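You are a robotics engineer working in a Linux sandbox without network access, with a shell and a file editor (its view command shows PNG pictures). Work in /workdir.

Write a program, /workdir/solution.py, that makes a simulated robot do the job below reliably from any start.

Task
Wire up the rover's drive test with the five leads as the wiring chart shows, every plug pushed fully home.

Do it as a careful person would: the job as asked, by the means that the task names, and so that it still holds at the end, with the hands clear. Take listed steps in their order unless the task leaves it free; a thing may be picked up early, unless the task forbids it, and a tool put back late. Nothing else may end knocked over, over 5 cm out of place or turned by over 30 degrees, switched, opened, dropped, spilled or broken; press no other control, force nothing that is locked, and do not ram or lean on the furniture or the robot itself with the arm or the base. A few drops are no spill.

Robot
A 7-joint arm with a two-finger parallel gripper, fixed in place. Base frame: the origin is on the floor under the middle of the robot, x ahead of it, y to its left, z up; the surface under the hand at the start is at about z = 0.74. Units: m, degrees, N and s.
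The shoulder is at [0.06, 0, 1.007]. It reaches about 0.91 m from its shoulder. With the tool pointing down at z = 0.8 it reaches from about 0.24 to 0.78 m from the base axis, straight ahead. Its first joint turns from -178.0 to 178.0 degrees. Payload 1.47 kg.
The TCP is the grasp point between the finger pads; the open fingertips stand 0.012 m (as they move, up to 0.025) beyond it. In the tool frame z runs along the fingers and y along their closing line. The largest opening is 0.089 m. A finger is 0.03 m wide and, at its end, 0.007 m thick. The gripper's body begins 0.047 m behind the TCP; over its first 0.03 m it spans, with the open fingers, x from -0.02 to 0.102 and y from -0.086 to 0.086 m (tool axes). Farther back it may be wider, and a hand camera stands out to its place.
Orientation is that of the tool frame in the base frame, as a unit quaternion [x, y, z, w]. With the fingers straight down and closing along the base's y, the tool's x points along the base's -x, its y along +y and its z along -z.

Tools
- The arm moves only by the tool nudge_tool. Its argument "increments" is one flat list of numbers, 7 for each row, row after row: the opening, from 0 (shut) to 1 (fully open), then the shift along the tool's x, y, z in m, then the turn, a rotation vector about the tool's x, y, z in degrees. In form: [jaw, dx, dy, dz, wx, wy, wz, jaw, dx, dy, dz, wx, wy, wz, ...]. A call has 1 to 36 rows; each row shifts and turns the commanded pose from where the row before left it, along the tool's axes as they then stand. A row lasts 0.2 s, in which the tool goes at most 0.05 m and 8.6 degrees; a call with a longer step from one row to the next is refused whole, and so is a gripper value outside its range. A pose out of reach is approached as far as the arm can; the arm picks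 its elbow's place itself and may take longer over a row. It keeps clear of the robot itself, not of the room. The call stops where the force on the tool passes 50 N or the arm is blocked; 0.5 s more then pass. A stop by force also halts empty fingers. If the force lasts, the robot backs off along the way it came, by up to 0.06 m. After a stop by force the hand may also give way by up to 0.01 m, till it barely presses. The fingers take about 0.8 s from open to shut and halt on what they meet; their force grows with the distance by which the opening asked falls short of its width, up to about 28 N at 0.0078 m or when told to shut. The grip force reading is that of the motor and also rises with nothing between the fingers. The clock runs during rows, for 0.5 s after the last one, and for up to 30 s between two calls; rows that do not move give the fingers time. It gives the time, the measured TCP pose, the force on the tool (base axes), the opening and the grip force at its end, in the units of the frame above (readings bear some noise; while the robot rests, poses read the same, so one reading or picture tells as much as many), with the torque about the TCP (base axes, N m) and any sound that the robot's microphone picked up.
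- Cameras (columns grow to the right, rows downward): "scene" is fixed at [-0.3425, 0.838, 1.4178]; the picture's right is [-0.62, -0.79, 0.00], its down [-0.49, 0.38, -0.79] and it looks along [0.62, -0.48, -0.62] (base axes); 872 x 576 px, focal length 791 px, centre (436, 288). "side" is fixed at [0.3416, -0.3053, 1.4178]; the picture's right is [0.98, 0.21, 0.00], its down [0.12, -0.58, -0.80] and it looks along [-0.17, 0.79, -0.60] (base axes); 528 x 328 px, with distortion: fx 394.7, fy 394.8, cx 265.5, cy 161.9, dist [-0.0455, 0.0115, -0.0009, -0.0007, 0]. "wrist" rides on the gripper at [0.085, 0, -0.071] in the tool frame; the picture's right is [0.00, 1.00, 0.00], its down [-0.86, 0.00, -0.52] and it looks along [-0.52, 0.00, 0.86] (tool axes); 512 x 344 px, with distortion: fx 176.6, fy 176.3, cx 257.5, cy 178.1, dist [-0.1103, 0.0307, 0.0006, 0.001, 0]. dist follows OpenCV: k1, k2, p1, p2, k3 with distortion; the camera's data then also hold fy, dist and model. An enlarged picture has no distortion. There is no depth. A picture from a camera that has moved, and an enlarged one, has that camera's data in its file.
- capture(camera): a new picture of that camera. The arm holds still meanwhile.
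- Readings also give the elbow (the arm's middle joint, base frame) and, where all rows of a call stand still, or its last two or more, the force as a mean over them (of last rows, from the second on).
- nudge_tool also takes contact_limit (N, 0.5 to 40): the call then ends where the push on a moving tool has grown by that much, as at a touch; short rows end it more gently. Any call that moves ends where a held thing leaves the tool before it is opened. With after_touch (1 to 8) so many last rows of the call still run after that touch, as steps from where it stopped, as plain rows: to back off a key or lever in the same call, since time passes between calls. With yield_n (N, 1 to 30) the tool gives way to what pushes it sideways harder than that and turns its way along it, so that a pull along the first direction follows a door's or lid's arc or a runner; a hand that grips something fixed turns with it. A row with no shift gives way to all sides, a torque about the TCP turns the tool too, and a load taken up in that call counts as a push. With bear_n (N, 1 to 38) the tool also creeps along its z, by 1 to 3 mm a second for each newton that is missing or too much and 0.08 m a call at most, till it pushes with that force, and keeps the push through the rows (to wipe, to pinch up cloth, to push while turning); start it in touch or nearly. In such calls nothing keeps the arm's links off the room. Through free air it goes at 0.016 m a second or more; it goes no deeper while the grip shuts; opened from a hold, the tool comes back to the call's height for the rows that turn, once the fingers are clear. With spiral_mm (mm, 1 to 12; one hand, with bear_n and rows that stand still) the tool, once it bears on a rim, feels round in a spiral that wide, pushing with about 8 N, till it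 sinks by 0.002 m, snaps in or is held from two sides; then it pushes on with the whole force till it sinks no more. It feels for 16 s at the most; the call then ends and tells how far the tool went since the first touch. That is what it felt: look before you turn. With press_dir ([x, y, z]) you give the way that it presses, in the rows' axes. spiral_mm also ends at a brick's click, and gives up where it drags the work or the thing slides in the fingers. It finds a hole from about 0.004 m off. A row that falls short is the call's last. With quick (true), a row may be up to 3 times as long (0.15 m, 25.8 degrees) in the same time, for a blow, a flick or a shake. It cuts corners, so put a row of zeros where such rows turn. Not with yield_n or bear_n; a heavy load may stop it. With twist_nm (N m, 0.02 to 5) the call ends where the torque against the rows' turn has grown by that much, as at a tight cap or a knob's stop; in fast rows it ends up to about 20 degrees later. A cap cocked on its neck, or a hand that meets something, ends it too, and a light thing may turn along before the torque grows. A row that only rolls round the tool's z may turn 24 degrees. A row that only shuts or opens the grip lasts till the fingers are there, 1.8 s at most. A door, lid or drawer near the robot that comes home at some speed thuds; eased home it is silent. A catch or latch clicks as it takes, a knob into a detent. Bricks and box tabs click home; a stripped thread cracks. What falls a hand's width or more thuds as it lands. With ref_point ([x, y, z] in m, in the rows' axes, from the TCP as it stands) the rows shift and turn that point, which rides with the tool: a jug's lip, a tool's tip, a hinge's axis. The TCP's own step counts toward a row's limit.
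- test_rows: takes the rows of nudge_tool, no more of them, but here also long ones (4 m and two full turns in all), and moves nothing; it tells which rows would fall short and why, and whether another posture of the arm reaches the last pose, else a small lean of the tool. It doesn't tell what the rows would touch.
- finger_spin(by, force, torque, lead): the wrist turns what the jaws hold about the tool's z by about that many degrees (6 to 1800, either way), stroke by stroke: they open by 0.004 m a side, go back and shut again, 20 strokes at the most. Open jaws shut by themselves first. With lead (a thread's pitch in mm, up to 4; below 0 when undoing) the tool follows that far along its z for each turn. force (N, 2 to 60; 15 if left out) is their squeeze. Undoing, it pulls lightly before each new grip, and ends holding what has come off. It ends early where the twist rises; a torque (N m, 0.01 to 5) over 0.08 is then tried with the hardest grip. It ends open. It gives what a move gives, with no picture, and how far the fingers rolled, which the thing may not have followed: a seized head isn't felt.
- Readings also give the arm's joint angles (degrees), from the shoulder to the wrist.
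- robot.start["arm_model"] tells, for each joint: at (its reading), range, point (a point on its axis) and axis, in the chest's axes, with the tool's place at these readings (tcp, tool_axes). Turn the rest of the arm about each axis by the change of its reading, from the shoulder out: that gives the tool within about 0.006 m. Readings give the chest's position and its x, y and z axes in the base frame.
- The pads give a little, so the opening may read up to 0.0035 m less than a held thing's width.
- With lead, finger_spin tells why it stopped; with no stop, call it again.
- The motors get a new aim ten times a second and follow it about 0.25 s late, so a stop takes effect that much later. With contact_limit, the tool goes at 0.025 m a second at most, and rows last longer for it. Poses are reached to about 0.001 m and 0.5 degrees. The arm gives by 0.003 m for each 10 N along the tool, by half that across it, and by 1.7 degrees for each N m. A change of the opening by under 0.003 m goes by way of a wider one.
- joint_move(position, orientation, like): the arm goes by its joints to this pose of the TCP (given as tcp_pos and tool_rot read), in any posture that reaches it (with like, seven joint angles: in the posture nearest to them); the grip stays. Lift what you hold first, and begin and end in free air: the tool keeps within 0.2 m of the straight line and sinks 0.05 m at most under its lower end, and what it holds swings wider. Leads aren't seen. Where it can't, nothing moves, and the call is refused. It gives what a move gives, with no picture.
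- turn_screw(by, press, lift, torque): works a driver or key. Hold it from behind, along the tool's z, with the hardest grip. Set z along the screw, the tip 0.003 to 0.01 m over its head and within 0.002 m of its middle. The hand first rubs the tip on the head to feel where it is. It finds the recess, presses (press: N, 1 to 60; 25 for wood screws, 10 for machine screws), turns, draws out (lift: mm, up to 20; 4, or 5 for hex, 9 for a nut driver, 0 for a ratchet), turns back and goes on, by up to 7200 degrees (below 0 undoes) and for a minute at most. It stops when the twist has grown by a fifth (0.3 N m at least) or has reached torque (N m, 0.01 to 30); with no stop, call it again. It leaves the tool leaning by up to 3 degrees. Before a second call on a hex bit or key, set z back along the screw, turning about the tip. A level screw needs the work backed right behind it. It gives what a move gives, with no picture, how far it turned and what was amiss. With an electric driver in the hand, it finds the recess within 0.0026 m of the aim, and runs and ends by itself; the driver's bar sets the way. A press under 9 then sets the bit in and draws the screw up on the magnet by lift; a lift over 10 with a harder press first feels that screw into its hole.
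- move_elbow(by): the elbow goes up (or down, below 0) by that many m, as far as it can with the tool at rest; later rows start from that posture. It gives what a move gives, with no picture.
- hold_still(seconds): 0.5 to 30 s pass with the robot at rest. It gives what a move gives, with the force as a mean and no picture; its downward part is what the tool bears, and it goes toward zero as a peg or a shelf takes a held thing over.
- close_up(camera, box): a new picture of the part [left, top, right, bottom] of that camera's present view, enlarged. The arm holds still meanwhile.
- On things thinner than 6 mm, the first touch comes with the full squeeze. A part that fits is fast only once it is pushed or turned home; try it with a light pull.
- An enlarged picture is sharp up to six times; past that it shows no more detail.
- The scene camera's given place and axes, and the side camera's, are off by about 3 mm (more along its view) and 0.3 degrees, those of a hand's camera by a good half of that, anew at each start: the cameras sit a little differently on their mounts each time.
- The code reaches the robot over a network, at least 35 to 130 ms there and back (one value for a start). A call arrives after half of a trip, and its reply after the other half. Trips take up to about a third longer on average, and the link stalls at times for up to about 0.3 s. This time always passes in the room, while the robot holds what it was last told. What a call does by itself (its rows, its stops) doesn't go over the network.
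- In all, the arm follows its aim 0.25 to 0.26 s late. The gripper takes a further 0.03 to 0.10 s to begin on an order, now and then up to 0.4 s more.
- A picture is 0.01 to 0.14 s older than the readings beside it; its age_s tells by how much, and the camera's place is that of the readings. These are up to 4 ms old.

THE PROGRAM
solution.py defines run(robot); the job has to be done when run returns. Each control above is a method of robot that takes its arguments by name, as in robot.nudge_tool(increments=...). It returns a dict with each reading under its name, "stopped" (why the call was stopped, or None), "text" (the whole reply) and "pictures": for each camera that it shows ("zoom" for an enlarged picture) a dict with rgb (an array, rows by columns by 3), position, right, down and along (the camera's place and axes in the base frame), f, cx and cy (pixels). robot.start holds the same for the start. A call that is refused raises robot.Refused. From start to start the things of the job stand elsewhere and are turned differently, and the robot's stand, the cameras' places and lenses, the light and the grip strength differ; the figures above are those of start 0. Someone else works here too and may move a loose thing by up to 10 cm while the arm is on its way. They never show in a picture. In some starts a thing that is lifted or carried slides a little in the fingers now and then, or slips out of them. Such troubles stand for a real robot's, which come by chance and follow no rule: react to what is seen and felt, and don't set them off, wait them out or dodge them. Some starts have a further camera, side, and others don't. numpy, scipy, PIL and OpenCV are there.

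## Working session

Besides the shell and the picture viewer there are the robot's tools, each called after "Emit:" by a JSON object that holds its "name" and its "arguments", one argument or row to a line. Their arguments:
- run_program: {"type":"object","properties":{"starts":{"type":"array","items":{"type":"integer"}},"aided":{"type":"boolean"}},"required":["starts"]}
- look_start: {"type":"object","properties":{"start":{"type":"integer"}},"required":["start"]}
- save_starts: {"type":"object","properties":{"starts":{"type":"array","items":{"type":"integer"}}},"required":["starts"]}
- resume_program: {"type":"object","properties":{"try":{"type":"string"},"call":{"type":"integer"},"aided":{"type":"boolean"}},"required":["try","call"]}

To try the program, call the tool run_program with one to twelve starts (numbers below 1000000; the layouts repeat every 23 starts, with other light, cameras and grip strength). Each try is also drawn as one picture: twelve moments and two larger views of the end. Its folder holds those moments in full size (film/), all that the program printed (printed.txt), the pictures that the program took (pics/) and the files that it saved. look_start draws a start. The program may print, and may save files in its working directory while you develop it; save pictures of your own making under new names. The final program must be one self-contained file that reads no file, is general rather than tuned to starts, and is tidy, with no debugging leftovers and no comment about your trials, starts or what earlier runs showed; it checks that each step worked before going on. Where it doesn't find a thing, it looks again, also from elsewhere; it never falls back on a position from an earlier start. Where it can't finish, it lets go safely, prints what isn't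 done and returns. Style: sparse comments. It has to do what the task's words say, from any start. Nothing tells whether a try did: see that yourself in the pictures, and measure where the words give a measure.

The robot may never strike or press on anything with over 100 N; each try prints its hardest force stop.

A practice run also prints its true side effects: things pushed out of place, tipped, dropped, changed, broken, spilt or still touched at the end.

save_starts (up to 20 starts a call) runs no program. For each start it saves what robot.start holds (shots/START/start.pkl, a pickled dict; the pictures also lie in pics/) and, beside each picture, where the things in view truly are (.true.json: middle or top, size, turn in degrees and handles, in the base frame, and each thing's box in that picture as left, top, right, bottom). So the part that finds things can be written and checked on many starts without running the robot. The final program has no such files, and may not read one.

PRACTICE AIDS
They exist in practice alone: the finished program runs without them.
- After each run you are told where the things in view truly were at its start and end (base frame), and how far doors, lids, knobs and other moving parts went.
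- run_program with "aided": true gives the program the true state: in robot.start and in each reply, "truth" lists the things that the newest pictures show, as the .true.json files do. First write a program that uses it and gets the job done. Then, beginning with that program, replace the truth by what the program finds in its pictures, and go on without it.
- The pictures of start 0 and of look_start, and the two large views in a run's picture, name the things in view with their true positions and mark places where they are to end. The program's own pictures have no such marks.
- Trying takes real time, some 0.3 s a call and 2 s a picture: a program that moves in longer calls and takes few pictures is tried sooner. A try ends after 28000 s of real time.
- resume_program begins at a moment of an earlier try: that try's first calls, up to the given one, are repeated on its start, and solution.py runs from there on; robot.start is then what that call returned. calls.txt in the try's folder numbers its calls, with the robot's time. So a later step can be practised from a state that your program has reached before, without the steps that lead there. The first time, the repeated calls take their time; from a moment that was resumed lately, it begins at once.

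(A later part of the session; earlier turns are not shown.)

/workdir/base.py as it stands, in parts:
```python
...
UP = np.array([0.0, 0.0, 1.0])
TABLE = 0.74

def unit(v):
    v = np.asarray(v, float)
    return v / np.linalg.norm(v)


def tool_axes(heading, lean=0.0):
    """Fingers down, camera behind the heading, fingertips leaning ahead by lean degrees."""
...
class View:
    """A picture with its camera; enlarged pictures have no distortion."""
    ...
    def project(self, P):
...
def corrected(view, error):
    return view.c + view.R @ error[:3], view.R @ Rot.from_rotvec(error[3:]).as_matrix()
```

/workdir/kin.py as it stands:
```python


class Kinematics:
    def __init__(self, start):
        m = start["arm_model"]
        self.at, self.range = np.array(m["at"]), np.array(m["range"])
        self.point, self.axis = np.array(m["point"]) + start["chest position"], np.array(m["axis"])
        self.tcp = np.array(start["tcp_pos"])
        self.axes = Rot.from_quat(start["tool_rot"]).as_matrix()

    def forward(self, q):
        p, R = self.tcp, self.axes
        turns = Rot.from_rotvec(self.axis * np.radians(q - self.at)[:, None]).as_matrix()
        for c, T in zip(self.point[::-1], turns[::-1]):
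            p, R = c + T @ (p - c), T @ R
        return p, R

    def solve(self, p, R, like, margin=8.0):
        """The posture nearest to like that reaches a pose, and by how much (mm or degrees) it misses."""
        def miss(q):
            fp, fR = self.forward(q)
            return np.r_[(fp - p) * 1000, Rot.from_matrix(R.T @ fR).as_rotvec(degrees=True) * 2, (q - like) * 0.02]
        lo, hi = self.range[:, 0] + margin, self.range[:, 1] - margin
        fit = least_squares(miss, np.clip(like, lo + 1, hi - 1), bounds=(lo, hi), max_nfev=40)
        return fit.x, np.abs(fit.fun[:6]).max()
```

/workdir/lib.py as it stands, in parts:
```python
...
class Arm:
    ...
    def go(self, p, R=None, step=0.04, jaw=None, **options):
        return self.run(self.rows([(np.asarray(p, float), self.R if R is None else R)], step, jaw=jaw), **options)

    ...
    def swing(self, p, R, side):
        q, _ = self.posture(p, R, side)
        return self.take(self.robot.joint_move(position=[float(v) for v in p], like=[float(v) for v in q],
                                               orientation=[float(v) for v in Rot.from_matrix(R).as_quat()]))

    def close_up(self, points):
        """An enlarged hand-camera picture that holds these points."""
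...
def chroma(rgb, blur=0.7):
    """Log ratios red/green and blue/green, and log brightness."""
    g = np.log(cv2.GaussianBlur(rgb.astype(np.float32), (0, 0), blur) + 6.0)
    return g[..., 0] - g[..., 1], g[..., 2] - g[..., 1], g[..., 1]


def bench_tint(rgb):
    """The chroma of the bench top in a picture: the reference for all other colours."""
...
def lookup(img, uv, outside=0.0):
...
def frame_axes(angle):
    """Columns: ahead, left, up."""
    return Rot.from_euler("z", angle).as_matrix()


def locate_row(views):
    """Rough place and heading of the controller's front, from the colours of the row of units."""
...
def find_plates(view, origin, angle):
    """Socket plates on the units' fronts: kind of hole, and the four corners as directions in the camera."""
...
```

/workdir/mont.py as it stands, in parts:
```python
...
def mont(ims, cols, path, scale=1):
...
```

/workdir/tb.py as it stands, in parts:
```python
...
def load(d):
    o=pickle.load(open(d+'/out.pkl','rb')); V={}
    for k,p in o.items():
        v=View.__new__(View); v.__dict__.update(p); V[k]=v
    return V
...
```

View /workdir/v/a.png

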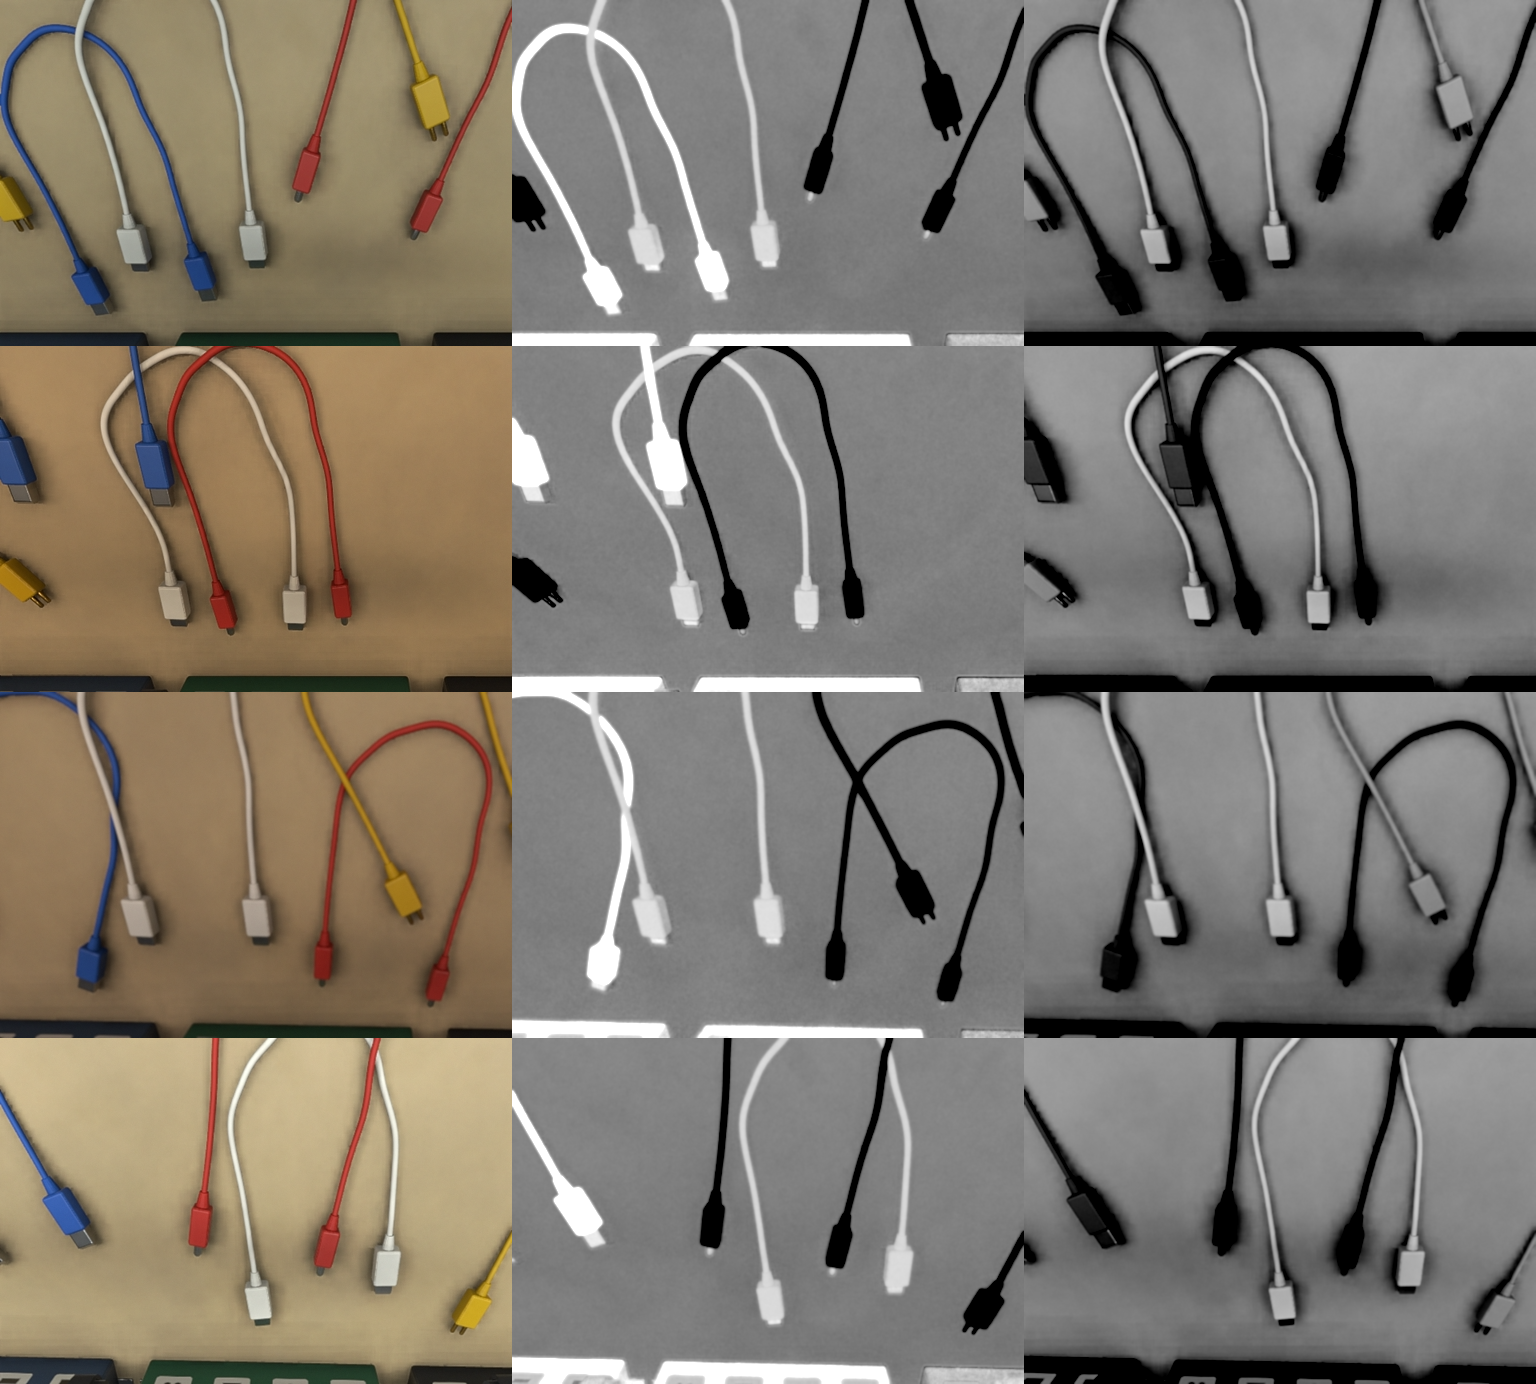

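```bash
cd /workdir; cat > plugs.py <<'E'


# Plug axes: x toward the tip, y across the width, origin in the middle of the body.
BODY = {"motor": (0.026, 0.017, 0.013), "power": (0.026, 0.013, 0.013), "data": (0.026, 0.017, 0.013), "net": (0.026, 0.016, 0.013)}
TIP = {"motor": (0.010, 0.0115, 0.0035), "power": (0.010, 0.0055, 0.0055), "data": (0.009, 0.012, 0.0046), "net": (0.013, 0.012, 0.008)}
BOOT = (0.012, 0.0042, 0.0028)
BEVEL = 0.001
SIGNS = np.array([[x, y, z] for x in (-1, 1) for y in (-1, 1) for z in (-1, 1)], float)


def ramp(x, zero, one):
    return np.clip((x - zero) / (one - zero), 0, 1)


def lead_colours(rgb, tint):
    """For each kind of lead, how much each pixel has its colour."""
    rg, bg, lum = chroma(rgb)
    rg, bg = rg - tint[0], bg - tint[1]
    bench = (np.abs(rg) < 0.06) & (np.abs(bg) < 0.06)
    lum = lum - (np.median(lum[bench]) if bench.mean() > 0.05 else tint[2] - 0.2)
    return {"motor": ramp(-bg, 0.25, 0.55) * ramp(rg, 0.5, 0.35) * ramp(lum, -1.5, -1.1),
            "power": ramp(rg, 0.25, 0.55) * ramp(bg, -0.45, -0.25),
            "data": ramp(bg - rg, 0.07, 0.17) * ramp(bg - rg, 0.62, 0.47) * ramp(lum, -0.55, -0.3),
            "net": ramp(bg - rg, 0.6, 1.0) * ramp(bg, 0.35, 0.55) * ramp(lum, -1.7, -1.3)}


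def cone(x0, x1, r0, r1):
    a = np.linspace(0, 2 * math.pi, 12, endpoint=False)
    return np.concatenate([np.column_stack([np.full(12, x), r * np.cos(a), r * np.sin(a)]) for x, r in ((x0, r0), (x1, r1))])


class Plug:
    def __init__(self, kind, p, R, score=0.0):
        self.kind, self.p, self.R, self.score = kind, np.array(p, float), R, score
        self.half = np.array(BODY[kind]) / 2

    def world(self, local):
        return self.p + np.asarray(local) @ self.R.T

    def parts(self):
        """Corner points of the body, the boot and the tip."""
        back, tip = -self.half[0], np.array(TIP[self.kind]) / 2
        return [self.world(v) for v in (SIGNS * self.half, cone(back, back - BOOT[0], *BOOT[1:]), SIGNS * tip + [tip[0] - back, 0, 0])]

    def outline(self, view):
        """Points on the coloured outline as this view has it, in plug axes, with the outward way at each."""
        eye = (view.c - self.p) @ self.R
        core = SIGNS * (self.half - BEVEL)
        ring = cv2.convexHull(view.project(self.world(core)).astype(np.float32), returnPoints=False).ravel()
        back = np.array([-self.half[0], 0, 0])
        edges = [(core[i], core[j], BEVEL, BEVEL, core[i]) for i, j in zip(ring, np.roll(ring, 1))]
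        edges += [(back, back - [BOOT[0], 0, 0], *BOOT[1:], s * np.cross([1, 0, 0], back - eye)) for s in (-1, 1)]
        hulls = [cv2.convexHull(view.project(v).astype(np.float32)) for v in self.parts()]
        tail = self.world(cone(back[0] - BOOT[0], back[0] - BOOT[0] - 0.02, 0.0025, 0.004))
        hulls.append(cv2.convexHull(view.project(tail).astype(np.float32)))
        tip_shows = self.kind in ("motor", "data") or eye[0] > self.half[0]
        margin = 0.0008 * view.K[0, 0] / np.linalg.norm(eye)
        points, ways = [], []
        for k, (a, b, r0, r1, outward) in enumerate(edges):
            n = unit(np.cross(b - a, a - eye))
            n = n if n @ outward > 0 else -n
            hiders = [0] if k >= len(ring) else [1, 3] + [2] * int(tip_shows)
            seen_length = np.linalg.norm(np.cross(b - a, unit(a - eye)))
            for t in np.linspace(0.08, 0.92, max(2, int(seen_length / 0.0009))):
                q = a + (b - a) * t + n * (r0 + (r1 - r0) * t)
                uv = tuple(float(v) for v in view.project(self.world(q)))
                if all(cv2.pointPolygonTest(hulls[i], uv, True) < -margin for i in hiders):
                    points.append(q)
                    ways.append(n)
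        return np.array(points), np.array(ways)


def spot_plugs(view, tint, origin, angle, ahead, left, kinds=BODY, hidden=()):
    """Plugs lying on the bench within the given ranges of the row's axes, by matching their outlines."""
    A, res, level = frame_axes(angle), 0.0007, 0.007
    xs, ys = np.arange(*ahead, res), np.arange(*left, res)
    corner = origin + A @ [xs[0], ys[0], level]
    uv = view.project(corner + (xs - xs[0])[None, :, None] * A[:, 0] + (ys - ys[0])[:, None, None] * A[:, 1]).astype(np.float32)

    def flat(points):
        rays = points - view.c
        return ((view.c + rays * ((corner[2] - view.c[2]) / rays[:, 2:]) - corner) @ A)[:, :2] / res

    colours, found, reach = lead_colours(view.rgb, tint), [], 60
    for kind in kinds:
        mask = cv2.remap(colours[kind], uv, None, cv2.INTER_LINEAR)
        for other in hidden:
            if other.kind == kind:
                paint(mask, flat(other.world(SIGNS * (other.half + 0.003))), 0)
        thick = cv2.distanceTransform(np.pad(mask > 0.5, 1).astype(np.uint8), cv2.DIST_L2, 5)[1:-1, 1:-1]
        padded = np.pad(mask, reach + 14)
        for _ in range(8):
            y, x = np.unravel_index(thick.argmax(), thick.shape)
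            if thick[y, x] * res < 0.0042:
                break
            best = (-9, 0, 0, 0)
            for yaw in np.radians(np.arange(0, 360, 8)):
                plug = Plug(kind, corner + A @ [x * res, y * res, 0], frame_axes(yaw))
                body, boot, _ = plug.parts()
                tail = plug.world(cone(-plug.half[0] - BOOT[0], -plug.half[0] - BOOT[0] - 0.007, 0.002, 0.002))
                layers = np.zeros((2, 2 * reach + 1, 2 * reach + 1), np.float32)
                for layer, part in ((0, body), (1, boot), (1, tail)):
                    paint(layers[layer], flat(part) - [x - reach, y - reach], 1)
                whole = layers.max(0)
                rim = cv2.dilate(whole, np.ones((13, 13))) - cv2.dilate(whole, np.ones((3, 3)))
                stem = whole - layers[0]
                kernel = 0.7 * layers[0] / layers[0].sum() + 0.3 * stem / (stem.sum() + 1) - rim / rim.sum()
                match = cv2.matchTemplate(padded[y:y + 2 * reach + 29, x:x + 2 * reach + 29], kernel, cv2.TM_CCORR)
                j, i = np.unravel_index(match.argmax(), match.shape)
                best = max(best, (match[j, i], x + i - 14, y + j - 14, yaw))
            plug = Plug(kind, corner + A @ [best[1] * res, best[2] * res, 0], frame_axes(best[3]), best[0])
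            cv2.circle(thick, (int(x), int(y)), 12, 0, -1)
            if plug.score > 0.5:
                paint(thick, flat(plug.world(SIGNS * (plug.half + 0.003))), 0)
                found.append(plug)
    return found


def paint(img, points, value):
    hull = cv2.convexHull(np.clip(points, -9999, 9999).astype(np.float32))
    cv2.fillConvexPoly(img, np.round(hull * 8).astype(np.int32), value, shift=3)


def outline_matches(plug, view, colour, reach):
    """The picture's edge near each outline point: the points, edge pixels, edge normals and the share found."""
    points, ways = plug.outline(view)
    uv = view.project(plug.world(points))
    n = view.project(plug.world(points + ways * 0.001)) - uv
    scale = np.linalg.norm(n, axis=1)
    n /= scale[:, None]
    steps = np.arange(-int(reach * 2000 * np.median(scale)) - 8, int(reach * 2000 * np.median(scale)) + 9) * 0.5
    rows = lookup(colour, uv[:, None] + steps[None, :, None] * n[:, None], np.nan)
    total = np.cumsum(np.nan_to_num(rows, nan=0.5), 1)
    fall = (2 * total[:, 6:-6] - total[:, :-12] - total[:, 12:]) / 6
    k = (fall * (1 - 0.35 * np.abs(steps[6:-6]) / steps[-1])).argmax(1)
    good = (fall[np.arange(len(k)), k] > 0.45) & ~np.isnan(rows).any(1)
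    edge = uv + (steps[6:-6][k] + 0.25)[:, None] * n
    across = lookup(view.rgb.astype(np.float32), edge[:, None] + np.arange(-3, 3.1, 0.5)[None, :, None] * n[:, None])
    step = across[:, :2].mean(1) - across[:, -2:].mean(1)
    share = ((across - across[:, -2:].mean(1, keepdims=True)) * step[:, None]).sum(2) / ((step ** 2).sum(1, keepdims=True) + 1)
    edge += ((np.clip(share, 0, 1).sum(1) - 6.5) * 0.5)[:, None] * n
    return points[good], edge[good], n[good] / scale[good, None], len(points)


def fit_plug(plug, views, tint, prior, reaches=(0.004, 0.003, 0.002, 0.001, 0.001)):
    """Moves a plug till its outline fits in all views; its score is the share of the outline that was met."""
    colours = [lead_colours(v.rgb, tint)[plug.kind] for v in views]

    def moved(x):
        return Plug(plug.kind, plug.p + x[:3] * 0.001, Rot.from_rotvec(x[3:], degrees=True).as_matrix() @ plug.R)

    def gaps(trial):
        return np.concatenate([((v.project(trial.world(q)) - e) * n).sum(1) for v, (q, e, n, _) in zip(views, matches)])

    for reach in reaches:
        matches = [outline_matches(plug, v, c, reach) for v, c in zip(views, colours)]
        if min(len(m[0]) for m in matches) < 12:
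            return Plug(plug.kind, plug.p, plug.R, 0.0)
        x, soft = np.zeros(6), reach * 200
        for _ in range(3):
            weight = 1 / (0.4 * np.sqrt(1 + (gaps(moved(x)) / soft) ** 2))
            x = least_squares(lambda x: np.r_[gaps(moved(x)) * weight, prior(moved(x))], x, method="lm", max_nfev=30).x
        plug = moved(x)
    plug.score = (np.abs(gaps(plug)) < 0.5).sum() / sum(m[3] for m in matches)
    plug.spread = np.median(np.abs(gaps(plug)))
    return plug


def on_bench(plug):
    """A weak pull toward lying level on the bench."""
    lowest = plug.parts()[0][:, 2].min() - TABLE
    return np.array([lowest / 0.002, plug.R[2, 0] / 0.15, plug.R[2, 1] * plug.R[2, 2] / 0.15])
E
cat > mk.sh <<'E'
cat base.py kin.py arm.py see.py plates.py plugs.py > lib.py
E
sh mk.sh
cat > dbg.py <<'E'
from lib import *
def draw(view,plugs,scale=1,img=None):
    im=cv2.resize(view.rgb[...,::-1],None,fx=scale,fy=scale,interpolation=cv2.INTER_CUBIC) if img is None else img
    for p in plugs:
        for part in p.parts():
            u=(view.project(part)+.5)*scale-.5
            cv2.polylines(im,[np.round(cv2.convexHull(u.astype(np.float32))*8).astype(np.int32)],True,(255,0,255),1,cv2.LINE_AA,3)
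        u=view.project(p.p)*scale
        cv2.putText(im,f'{p.score:.2f}',(int(u[0])+15,int(u[1])),0,.45,(0,0,0),1)
    return im
E
python3 - <<'E'
from tb import *
from dbg import *
from mont import *
import json
ims=[]
for s in (0,13,16,22):
    V=load(f'runs/006_start{s}'); o,ang=V['over'].frame; tint=bench_tint(V['over'].rgb)
    T={}
    for c in ['scene','wrist','side']:
        for t in json.load(open(f'shots/{s}/pics/000_{c}.true.json'))['things']:
            if 'plug' in t['name']: T[tuple(t['centre'])]=t
    for k in ('top0','top1','top2'):
        t0=time.time()
        P=spot_plugs(V[k],tint,o,ang,(-0.3,-0.005),(-0.5,0.45)); t1=time.time()
        F=[fit_plug(p,[V[k]],tint,on_bench) for p in P]
        ims.append(draw(V[k],F))
        for p,f in zip(P,F):
            t=min(T.values(),key=lambda t:np.linalg.norm(np.array(t['centre'])-f.p))
            print(s,k,p.kind,'%.2f %.2f'%(p.score,f.score),((f.p-t['centre'])@f.R*1000).round(1),round(np.degrees(np.arctan2(f.R[1,0],f.R[0,0]))-90-t['yaw'],1),np.degrees(f.R[2,:2]).round(1))
    print(t1-t0,time.time()-t1)
mont(ims,3,'v/a.png')
E
```

```text
0 top0 motor 0.75 0.94 [-1.5 -1.7  1.9] -1.2 [ 0.6 12.8]
0 top0 motor 0.84 0.92 [-1.2  0.1  0.2] -0.2 [ 0.  11.2]
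0 top0 motor 0.60 0.00 [58.1  6.5  0.5] -174.4 [-0.  0.]
0 top0 power 0.80 0.99 [-1.5 -2.   2.4] 0.9 [-2.2  6.9]
0 top1 motor 0.58 0.28 [ 3.5 11.6 -6.2] -13.6 [-2.8 45.3]
0 top1 motor 0.84 0.93 [-1.7  0.2  1. ] -0.7 [ 4.2 11.3]
0 top1 motor 0.52 0.52 [ 1.4 -4.   3.5] -182.7 [3.7 5.2]
0 top1 power 0.80 0.98 [-1.5 -2.   2.4] 0.7 [-1.7  6.6]
0 top1 power 0.85 1.00 [-0.1 -0.2 -1. ] 0.7 [-0.  -0.2]
0 top1 data 0.85 0.90 [-0.6 -0.1  1.3] -0.1 [  0.  -13.7]
0 top1 data 0.76 0.58 [-0.3 -1.9  6.4] -0.5 [ 11. -31.]
0 top1 net 0.72 0.62 [-3.3  7.4  2.5] 7.0 [ 8.9 22.3]
0 top1 net 0.77 0.91 [-3.1  1.7  1.5] 0.2 [  0.  -13.8]
0 top2 motor 0.81 0.90 [-1.2  6.   1.2] 0.8 [-1.2  9.6]
0 top2 motor 0.82 0.84 [-1.3  3.5  5. ] 1.0 [ -0.1 -23.9]
0 top2 motor 0.56 0.00 [-363.7  175.8  -56.9] 19.7 [-2.9 12.9]
0 top2 motor 0.56 0.00 [-24.2   8.2  -1.4] -161.3 [-9.6  1. ]
0 top2 data 0.75 0.60 [ 0.4 -1.9  6.3] -0.6 [ 10.6 -31.5]
0 top2 net 0.70 0.55 [-3.2  5.2  1.8] 5.6 [ 5.7 14.4]
0.4744412899017334 0.6435775756835938
13 top0 motor 0.85 0.93 [-1.3  0.5  0.4] -1.3 [-0.5 12.8]
13 top0 motor 0.85 0.83 [-0.2  1.5 -0.7] -0.3 [0.  8.1]
13 top0 motor 0.53 0.74 [2.9 0.2 2.1] -181.1 [ -0.6 -15.9]
13 top1 motor 0.65 0.65 [-0.9 -4.6  2.8] -175.9 [ -5.5 -11. ]
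13 top1 power 0.84 0.98 [-1.2  0.9  1.7] 1.4 [ 1.1 -6. ]
13 top1 power 0.85 0.98 [0.4 0.1 0.4] 0.2 [-0.  -4.2]
13 top1 data 0.79 0.63 [ 2.1 -2.4  4.8] -0.1 [  8.3 -28.8]
13 top1 data 0.86 0.88 [-0.6  0.1  0.6] -1.0 [-1.7 -8. ]
13 top1 net 0.60 0.48 [-2.2 -0.3  1.1] -1.4 [-1.5 -1.7]
13 top1 net 0.82 0.95 [-3.6  1.1  3. ] -1.3 [-6.9 -9.5]
13 top2 motor 0.82 0.86 [-0.2  4.   2.1] -1.2 [-2.5  7.6]
13 top2 motor 0.82 0.86 [0.6 4.3 2.8] 6.8 [ 5.4 10.2]
13 top2 motor 0.57 0.74 [-0.2 -4.9  2.6] -174.9 [-4.3 -6.9]
13 top2 motor 0.59 0.84 [0.6 4.4 2.8] 6.7 [ 5.4 10.3]
13 top2 data 0.62 0.46 [-1.3  0.8  1.5] 1.2 [ 1.  -6.1]
13 top2 net 0.81 0.95 [-3.9  1.2  4.9] -3.4 [ -5.9 -18.9]
13 top2 net 0.82 0.82 [-3.6  1.3  3. ] -1.3 [-7.4 -7.8]
13 top2 net 0.56 0.20 [10.8  3.6  0.5] -209.4 [-0.   2.8]
0.5822370052337646 0.9438591003417969
16 top0 motor 0.84 0.93 [1.1 0.9 0.5] 0.8 [ 0.  10.8]
16 top0 power 0.82 0.96 [1.1 1.6 1.2] 0.0 [-0.5  7.3]
16 top1 motor 0.88 0.87 [ 0.9 -0.3 -0. ] -0.4 [-0.5 -3.9]
16 top1 power 0.82 0.95 [1.2 1.5 1.1] -0.1 [-0.2  6.1]
16 top1 power 0.87 0.99 [ 2.   0.9 -0.3] 1.0 [-0.  -1.1]
16 top1 data 0.83 0.75 [ 2.1 -0.5 -0.6] 0.9 [ -0. -16.]
16 top1 data 0.86 0.96 [ 1.1 -0.9  1. ] -1.1 [  0.  -15.5]
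16 top1 data 0.58 0.17 [6.5 1.3 0.1] -207.0 [-1.8  0.6]
16 top1 net 0.76 0.54 [-0.2 -0.3  1.9] -0.4 [  0.  -17.9]
16 top2 motor 0.79 0.87 [0.9 1.3 2.4] -7.4 [-5.1  5.2]
16 top2 motor 0.80 0.84 [1.4 0.6 2.2] -2.6 [-2.6  6.7]
16 top2 motor 0.57 0.72 [-1.4  0.3  1.8] -176.9 [-2.2 -1.9]
16 top2 motor 0.56 0.71 [-1.4 -0.8  2.4] -176.5 [-2.7 -5.4]
16 top2 data 0.81 0.67 [ 2.4 -2.1  1.6] -5.7 [  0.  -30.2]
16 top2 data 0.57 0.33 [7.  2.8 1. ] -197.2 [ 0. 22.]
16 top2 net 0.76 0.76 [-0.   2.2  1.8] 6.1 [ 6.5 20.5]
16 top2 net 0.75 0.44 [-0.4 -1.9  2.6] -7.4 [ -6.  -22.4]
0.4868297576904297 0.9168694019317627
22 top0 motor 0.84 0.87 [-1.3 -1.6  2.9] -5.2 [  4.2 -10.3]
22 top0 motor 0.85 0.88 [-1.7  0.3  1.7] -2.6 [ 2.1 13.1]
22 top0 motor 0.56 0.10 [-13.5  -0.7   0.4] -167.5 [0. 1.]
22 top0 motor 0.58 0.76 [2.4 0.2 3.4] -182.6 [ -3.5 -14.7]
22 top0 data 0.77 0.47 [-0.4  0.6  0.6] -0.9 [0.6 2.6]
22 top1 motor 0.84 0.88 [-1.8  0.1  2.6] -3.9 [ 4.2 14.2]
22 top1 motor 0.58 0.75 [2.4 0.1 3.5] -182.8 [ -3.6 -15.4]
22 top1 power 0.82 0.98 [-0.4  0.8  1.6] 0.3 [-1.9  5.8]
22 top1 power 0.85 0.95 [-0.4 -1.1  1.8] -1.2 [-3.3 -5.6]
22 top1 data 0.88 0.94 [-0.5  1.1 -0.2] -0.3 [-0.   5.8]
22 top1 data 0.85 0.91 [ 0.5 -0.1  0.3] -1.0 [-0.  -7.1]
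22 top1 net 0.82 0.93 [-4.8  0.2  4.1] -3.0 [ -6.5 -14.3]
22 top1 net 0.57 0.44 [12.2  0.7  1.6] -179.9 [ 0.9 12.2]
22 top2 motor 0.82 0.94 [-0.9 -1.4  2.9] 7.1 [5.2 6.5]
22 top2 motor 0.83 0.89 [ 0.  -3.2  0.2] 1.2 [ -0.  -20.4]
22 top2 motor 0.50 0.29 [10.2  3.7  5.7] 142.0 [  4.6 -23.3]
22 top2 net 0.81 0.88 [-3.7 -0.3  1.6] -1.2 [-4.2 13.8]
22 top2 net 0.82 0.91 [-4.8  0.1  4.1] -3.2 [ -6.8 -14.2]
22 top2 net 0.57 0.84 [-4.   0.8  2.4] 6.2 [ 4.3 13.4]
22 top2 net 0.56 0.30 [12.9 -1.2  3.8] -170.8 [-4.5 10.6]
0.47983860969543457 1.094890832901001
```

View /workdir/v/a.png

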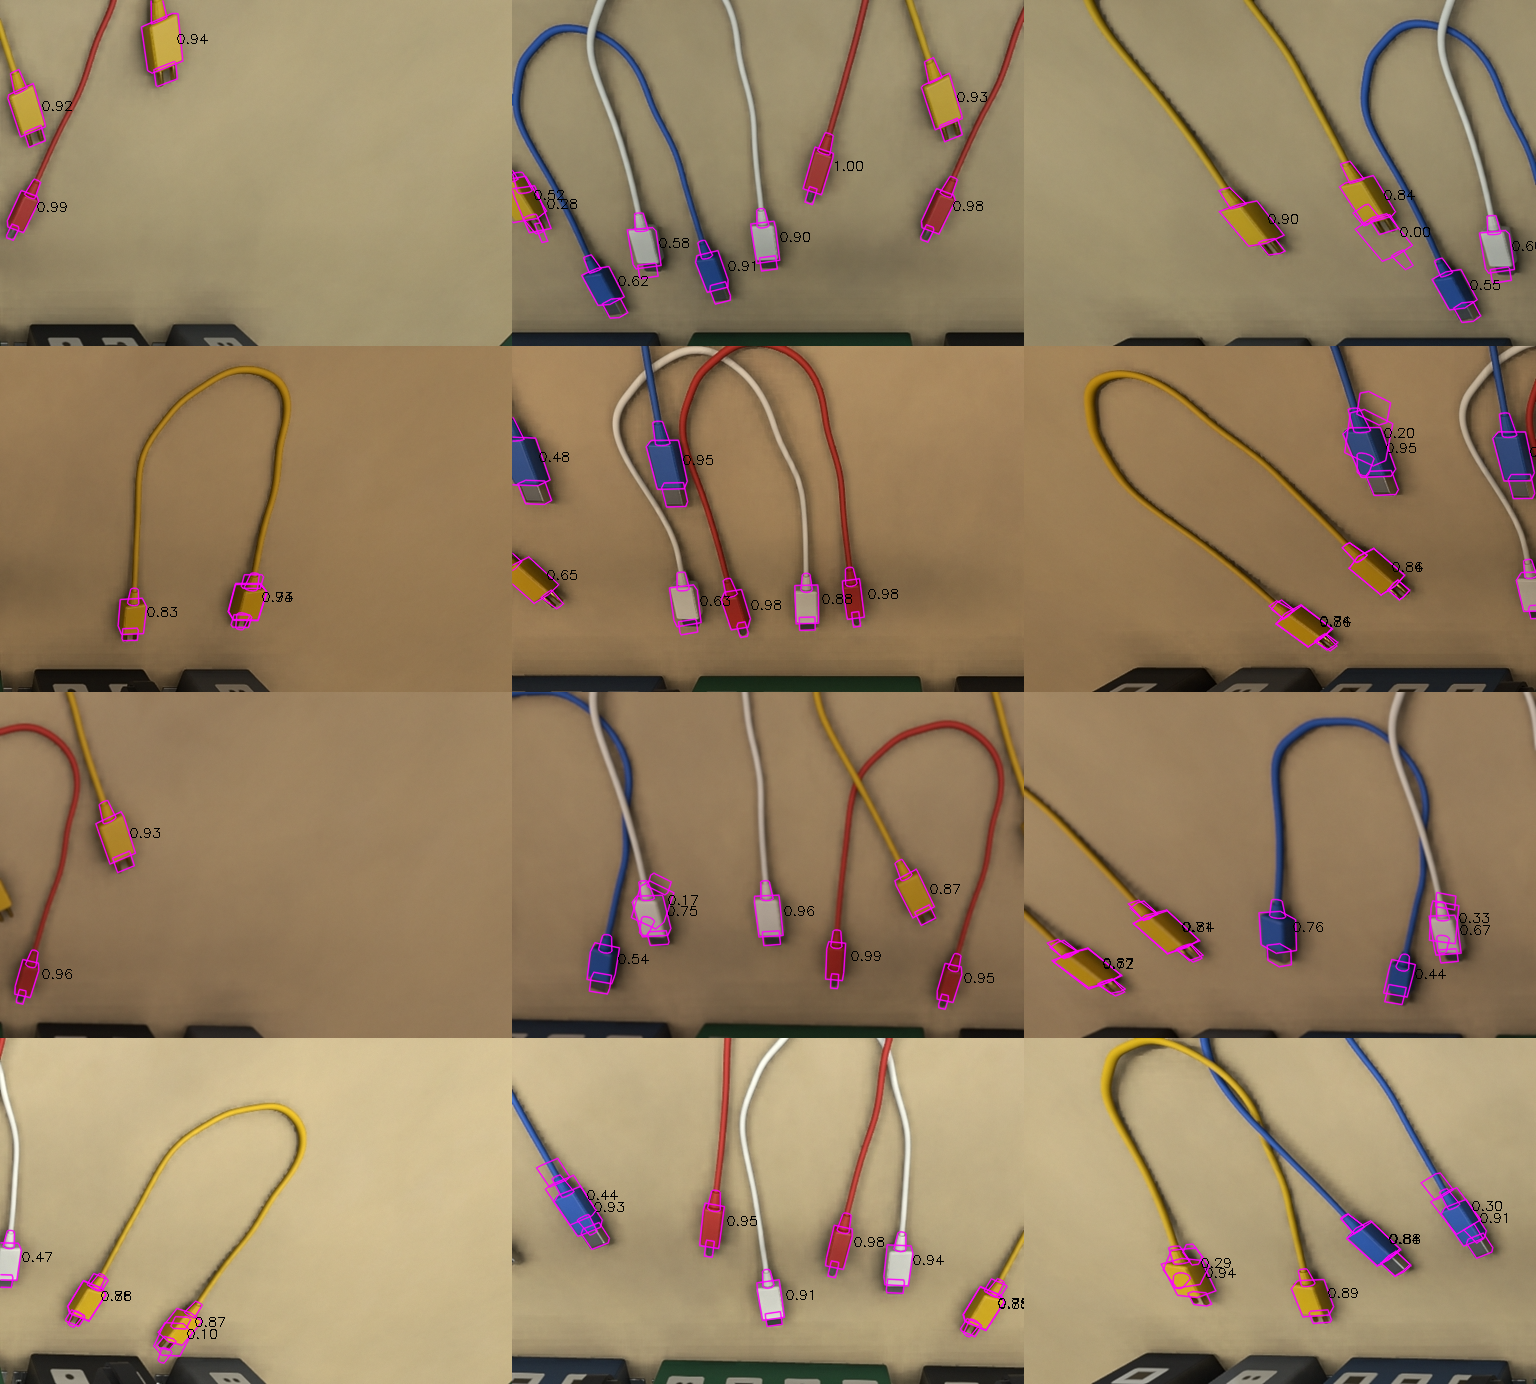

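```bash
cd /workdir; python3 - <<'E'
s=open('plugs.py').read()
s=s.replace("ramp(lum, -1.5, -1.1)","ramp(lum, -1.9, -1.5)").replace("ramp(lum, -0.55, -0.3)","ramp(lum, -1.2, -0.8)").replace("ramp(bg - rg, 0.6, 1.0) * ramp(bg, 0.35, 0.55) * ramp(lum, -1.7, -1.3)","ramp(bg - rg, 0.55, 0.9) * ramp(bg, 0.3, 0.5) * ramp(lum, -2.0, -1.6)")
s=s.replace('''                paint(thick, flat(plug.world(SIGNS * (plug.half + 0.003))), 0)
                found.append(plug)
    return found
''','''                paint(thick, flat(plug.world(SIGNS * (plug.half + 0.003))), 0)
                found.append(plug)
    return distinct(found)


def distinct(plugs):
    kept = []
    for plug in sorted(plugs, key=lambda plug: -plug.score):
        if all(k.kind != plug.kind or np.linalg.norm(k.p - plug.p) > (0.012 if plug.score > 0.72 else 0.025) for k in kept):
            kept.append(plug)
    return kept
''')
open('plugs.py','w').write(s)
E
cat >> plates.py <<'E'


def group_plates(sightings):
    groups = []
    for s in sorted(sightings, key=lambda s: -s["at"][1]):
        if groups and groups[-1][-1]["at"][1] - s["at"][1] < 0.018:
            groups[-1].append(s)
        else:
            groups.append([s])
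    return groups


def fit_row(groups, origin, angle):
    """The plane of the plates, their places in it and the hand camera's mounting error, from all sightings."""
    signs = np.array([[1, 1], [-1, 1], [-1, -1], [1, -1]]) / 2

    def misses(x):
        A = frame_axes(angle + x[6] * 0.001)
        out = [x[:6] / np.repeat([1.7, 3.0], 3) * 0.5]
        for left, group in zip(x[10:], groups):
            corners = origin + np.column_stack([np.full(4, x[7]), left + signs[:, 0] * x[8], SOCKET_HEIGHT * 1000 + signs[:, 1] * x[9]]) @ A.T * 0.001
            for s in group:
                c, R = corrected(s["view"], x[:6] * 0.001)
                out.append(np.cross((corners - c) @ R, s["rays"]).ravel() * 1000)
        return np.concatenate(out)

    start = np.r_[np.zeros(8), 28, 19, [g[0]["at"][1] * 1000 for g in groups]]
    fit = least_squares(misses, start, loss="soft_l1", f_scale=0.5)
    x = fit.x * 0.001
    return origin + frame_axes(angle + x[6])[:, 0] * x[7], angle + x[6], x[10:], x[:6], fit.fun[6:].std()
E
sed -i 's/^TABLE = 0.74/&\nSOCKET_HEIGHT = 0.032/' base.py
cat > job.py <<'E'


SOCKETS = [("LEFT motor", "motor"), ("BATTERY OUT", "power"), ("BATTERY CHARGE", "power"), ("CONTROLLER A", "motor"),
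           ("CONTROLLER POWER", "power"), ("CONTROLLER DATA", "data"), ("CONTROLLER B", "motor"), ("COMPUTER DATA 1", "data"),
           ("COMPUTER DATA 2", "data"), ("COMPUTER NET", "net"), ("RIGHT motor", "motor"), ("SCANNER NET", "net")]


class Job:
    def __init__(self, robot):
        self.robot, self.arm = robot, Arm(robot)

    def place(self, origin, angle):
        self.origin, self.angle, self.A = origin, angle, frame_axes(angle)

    def at(self, ahead, left, up):
        return self.origin + self.A @ [ahead, left, up]

    def local(self, p):
        return (p - self.origin) @ self.A

    def facing(self, lean=0.0, turn=0.0):
        return tool_axes(frame_axes(self.angle + math.radians(turn))[:, 0], lean)

    def survey(self):
        arm = self.arm
        self.place(*locate_row([View(self.robot.start["pictures"][c]) for c in ("scene", "wrist")])[1:])
        arm.swing(self.at(-0.15, 0.05, 0.22), self.facing(), -1)
        view = arm.close_up([self.at(x, y, 0) for x in (-0.3, 0.05) for y in (-0.45, 0.4)])
        self.tint = bench_tint(view.rgb)
        self.place(*locate_row([view])[1:])
        seen = []

        def look(left, back, up, lean, half=0.13, turn=0):
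            R = self.facing(lean, turn)
            arm.go(self.at(-back, left, up) - R @ arm.mount[0], R)
            self.robot.hold_still(seconds=0.5)
            view = arm.close_up([self.at(0, left + y, z) for z in (0, 0.06) for y in (-half, half)])
            seen.extend(find_plates(view, self.origin, self.angle))

        look(0.0, 0.15, 0.26, 0, 0.1)
        look(0.26, 0.17, 0.16, 18, 0.1)
        look(0.16, 0.16, 0.16, 15)
        look(0.04, 0.16, 0.2, 10, 0.12, -25)
        arm.go(self.at(-0.15, 0.0, 0.22), self.facing())
        arm.swing(self.at(-0.15, -0.3, 0.22), self.facing(), 1)
        look(-0.39, 0.17, 0.16, 18, 0.1)
        look(-0.29, 0.16, 0.16, 15)
        look(-0.19, 0.16, 0.2, 10, 0.12, 25)
        look(-0.08, 0.16, 0.16, 15)
        groups = group_plates(seen)
        origin, angle, self.lefts, arm.lens_error, rms = fit_row(groups, self.origin, self.angle)
        self.place(origin, angle)
        print([len(g) for g in groups], [g[0]["kind"] for g in groups] == [k for _, k in SOCKETS], origin.round(4), round(math.degrees(angle), 2),
              (arm.lens_error * 1000).round(1), round(rms, 2), (self.lefts * 1000).round(1))
E
cat > mk.sh <<'E'
cat base.py kin.py arm.py see.py plates.py plugs.py job.py > lib.py
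E
sh mk.sh; cat lib.py > solution.py; cat >> solution.py <<'E'

import pickle
def run(robot):
    np.set_printoptions(suppress=True, linewidth=200)
    j = Job(robot); a = j.arm
    j.survey()
    out = {"frame": (j.origin, j.angle, j.tint), "plugs": []}
    a.go(j.at(-0.15, -0.1, 0.2), j.facing())
    a.swing(j.at(-0.15, 0.0, 0.22), j.facing(), -1)
    P = []
    for y0 in (0.25, 0, -0.25):
        v = a.close_up([j.at(x, y0 + y, 0) for x in (-0.22, 0.0) for y in (-0.17, 0.17)])
        P += spot_plugs(v, j.tint, j.origin, j.angle, (-0.3, -0.005), (-0.5, 0.45))
    P = sorted(distinct(P), key=lambda p: -j.local(p.p)[1])
    print(len(P))
    done = {}
    for p in P:
        if done.get(p.kind, 0) >= 1 + (p.kind != "motor"): continue
        done[p.kind] = done.get(p.kind, 0) + 1
        views = []
        for back, side, up, lean in ((0.0, 0, 0.2, 10), (0.12, 0.0, 0.18, 10), (0.1, 0.07, 0.17, 10), (0.1, -0.07, 0.17, 10)):
            R = j.facing(lean, -12)
            r = a.go(p.p + j.A @ [-back, side, up] - R @ a.mount[0], R)
            robot.hold_still(seconds=0.5)
            views.append(vars(a.close_up(p.world(SIGNS * [0.03, 0.02, 0.01]))))
        out["plugs"].append((p.kind, p.p, p.R, views))
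    # touch
    a.go(j.at(-0.1, 0.0, 0.15), j.facing())
    for l, lean, jaw in ((0.0, 0, 0.0), (0.0, 0, 0.18), (0.0, 0, 0.35), (0, 10, 0.18), (0, 20, 0.18), (0.24, 20, 0.18)):
        a.go(j.at(-0.022, l, 0.1), j.facing(lean), jaw=jaw)
        a.go(j.at(-0.022, l, 0.034), jaw=jaw); a.go(j.at(-0.022, l, 0.034), j.facing(lean))
        r = a.go(a.p - UP * 0.018, step=0.0006, contact_limit=3)
        print(l, lean, jaw, round(a.p[2] - TABLE, 4), r["contact_force"], r["finger_gap"], r["stopped"])
        a.go(a.p + UP * 0.07)
    print(r["text"])
    pickle.dump(out, open("out.pkl", "wb"))
E
```

```text
(no output)
```

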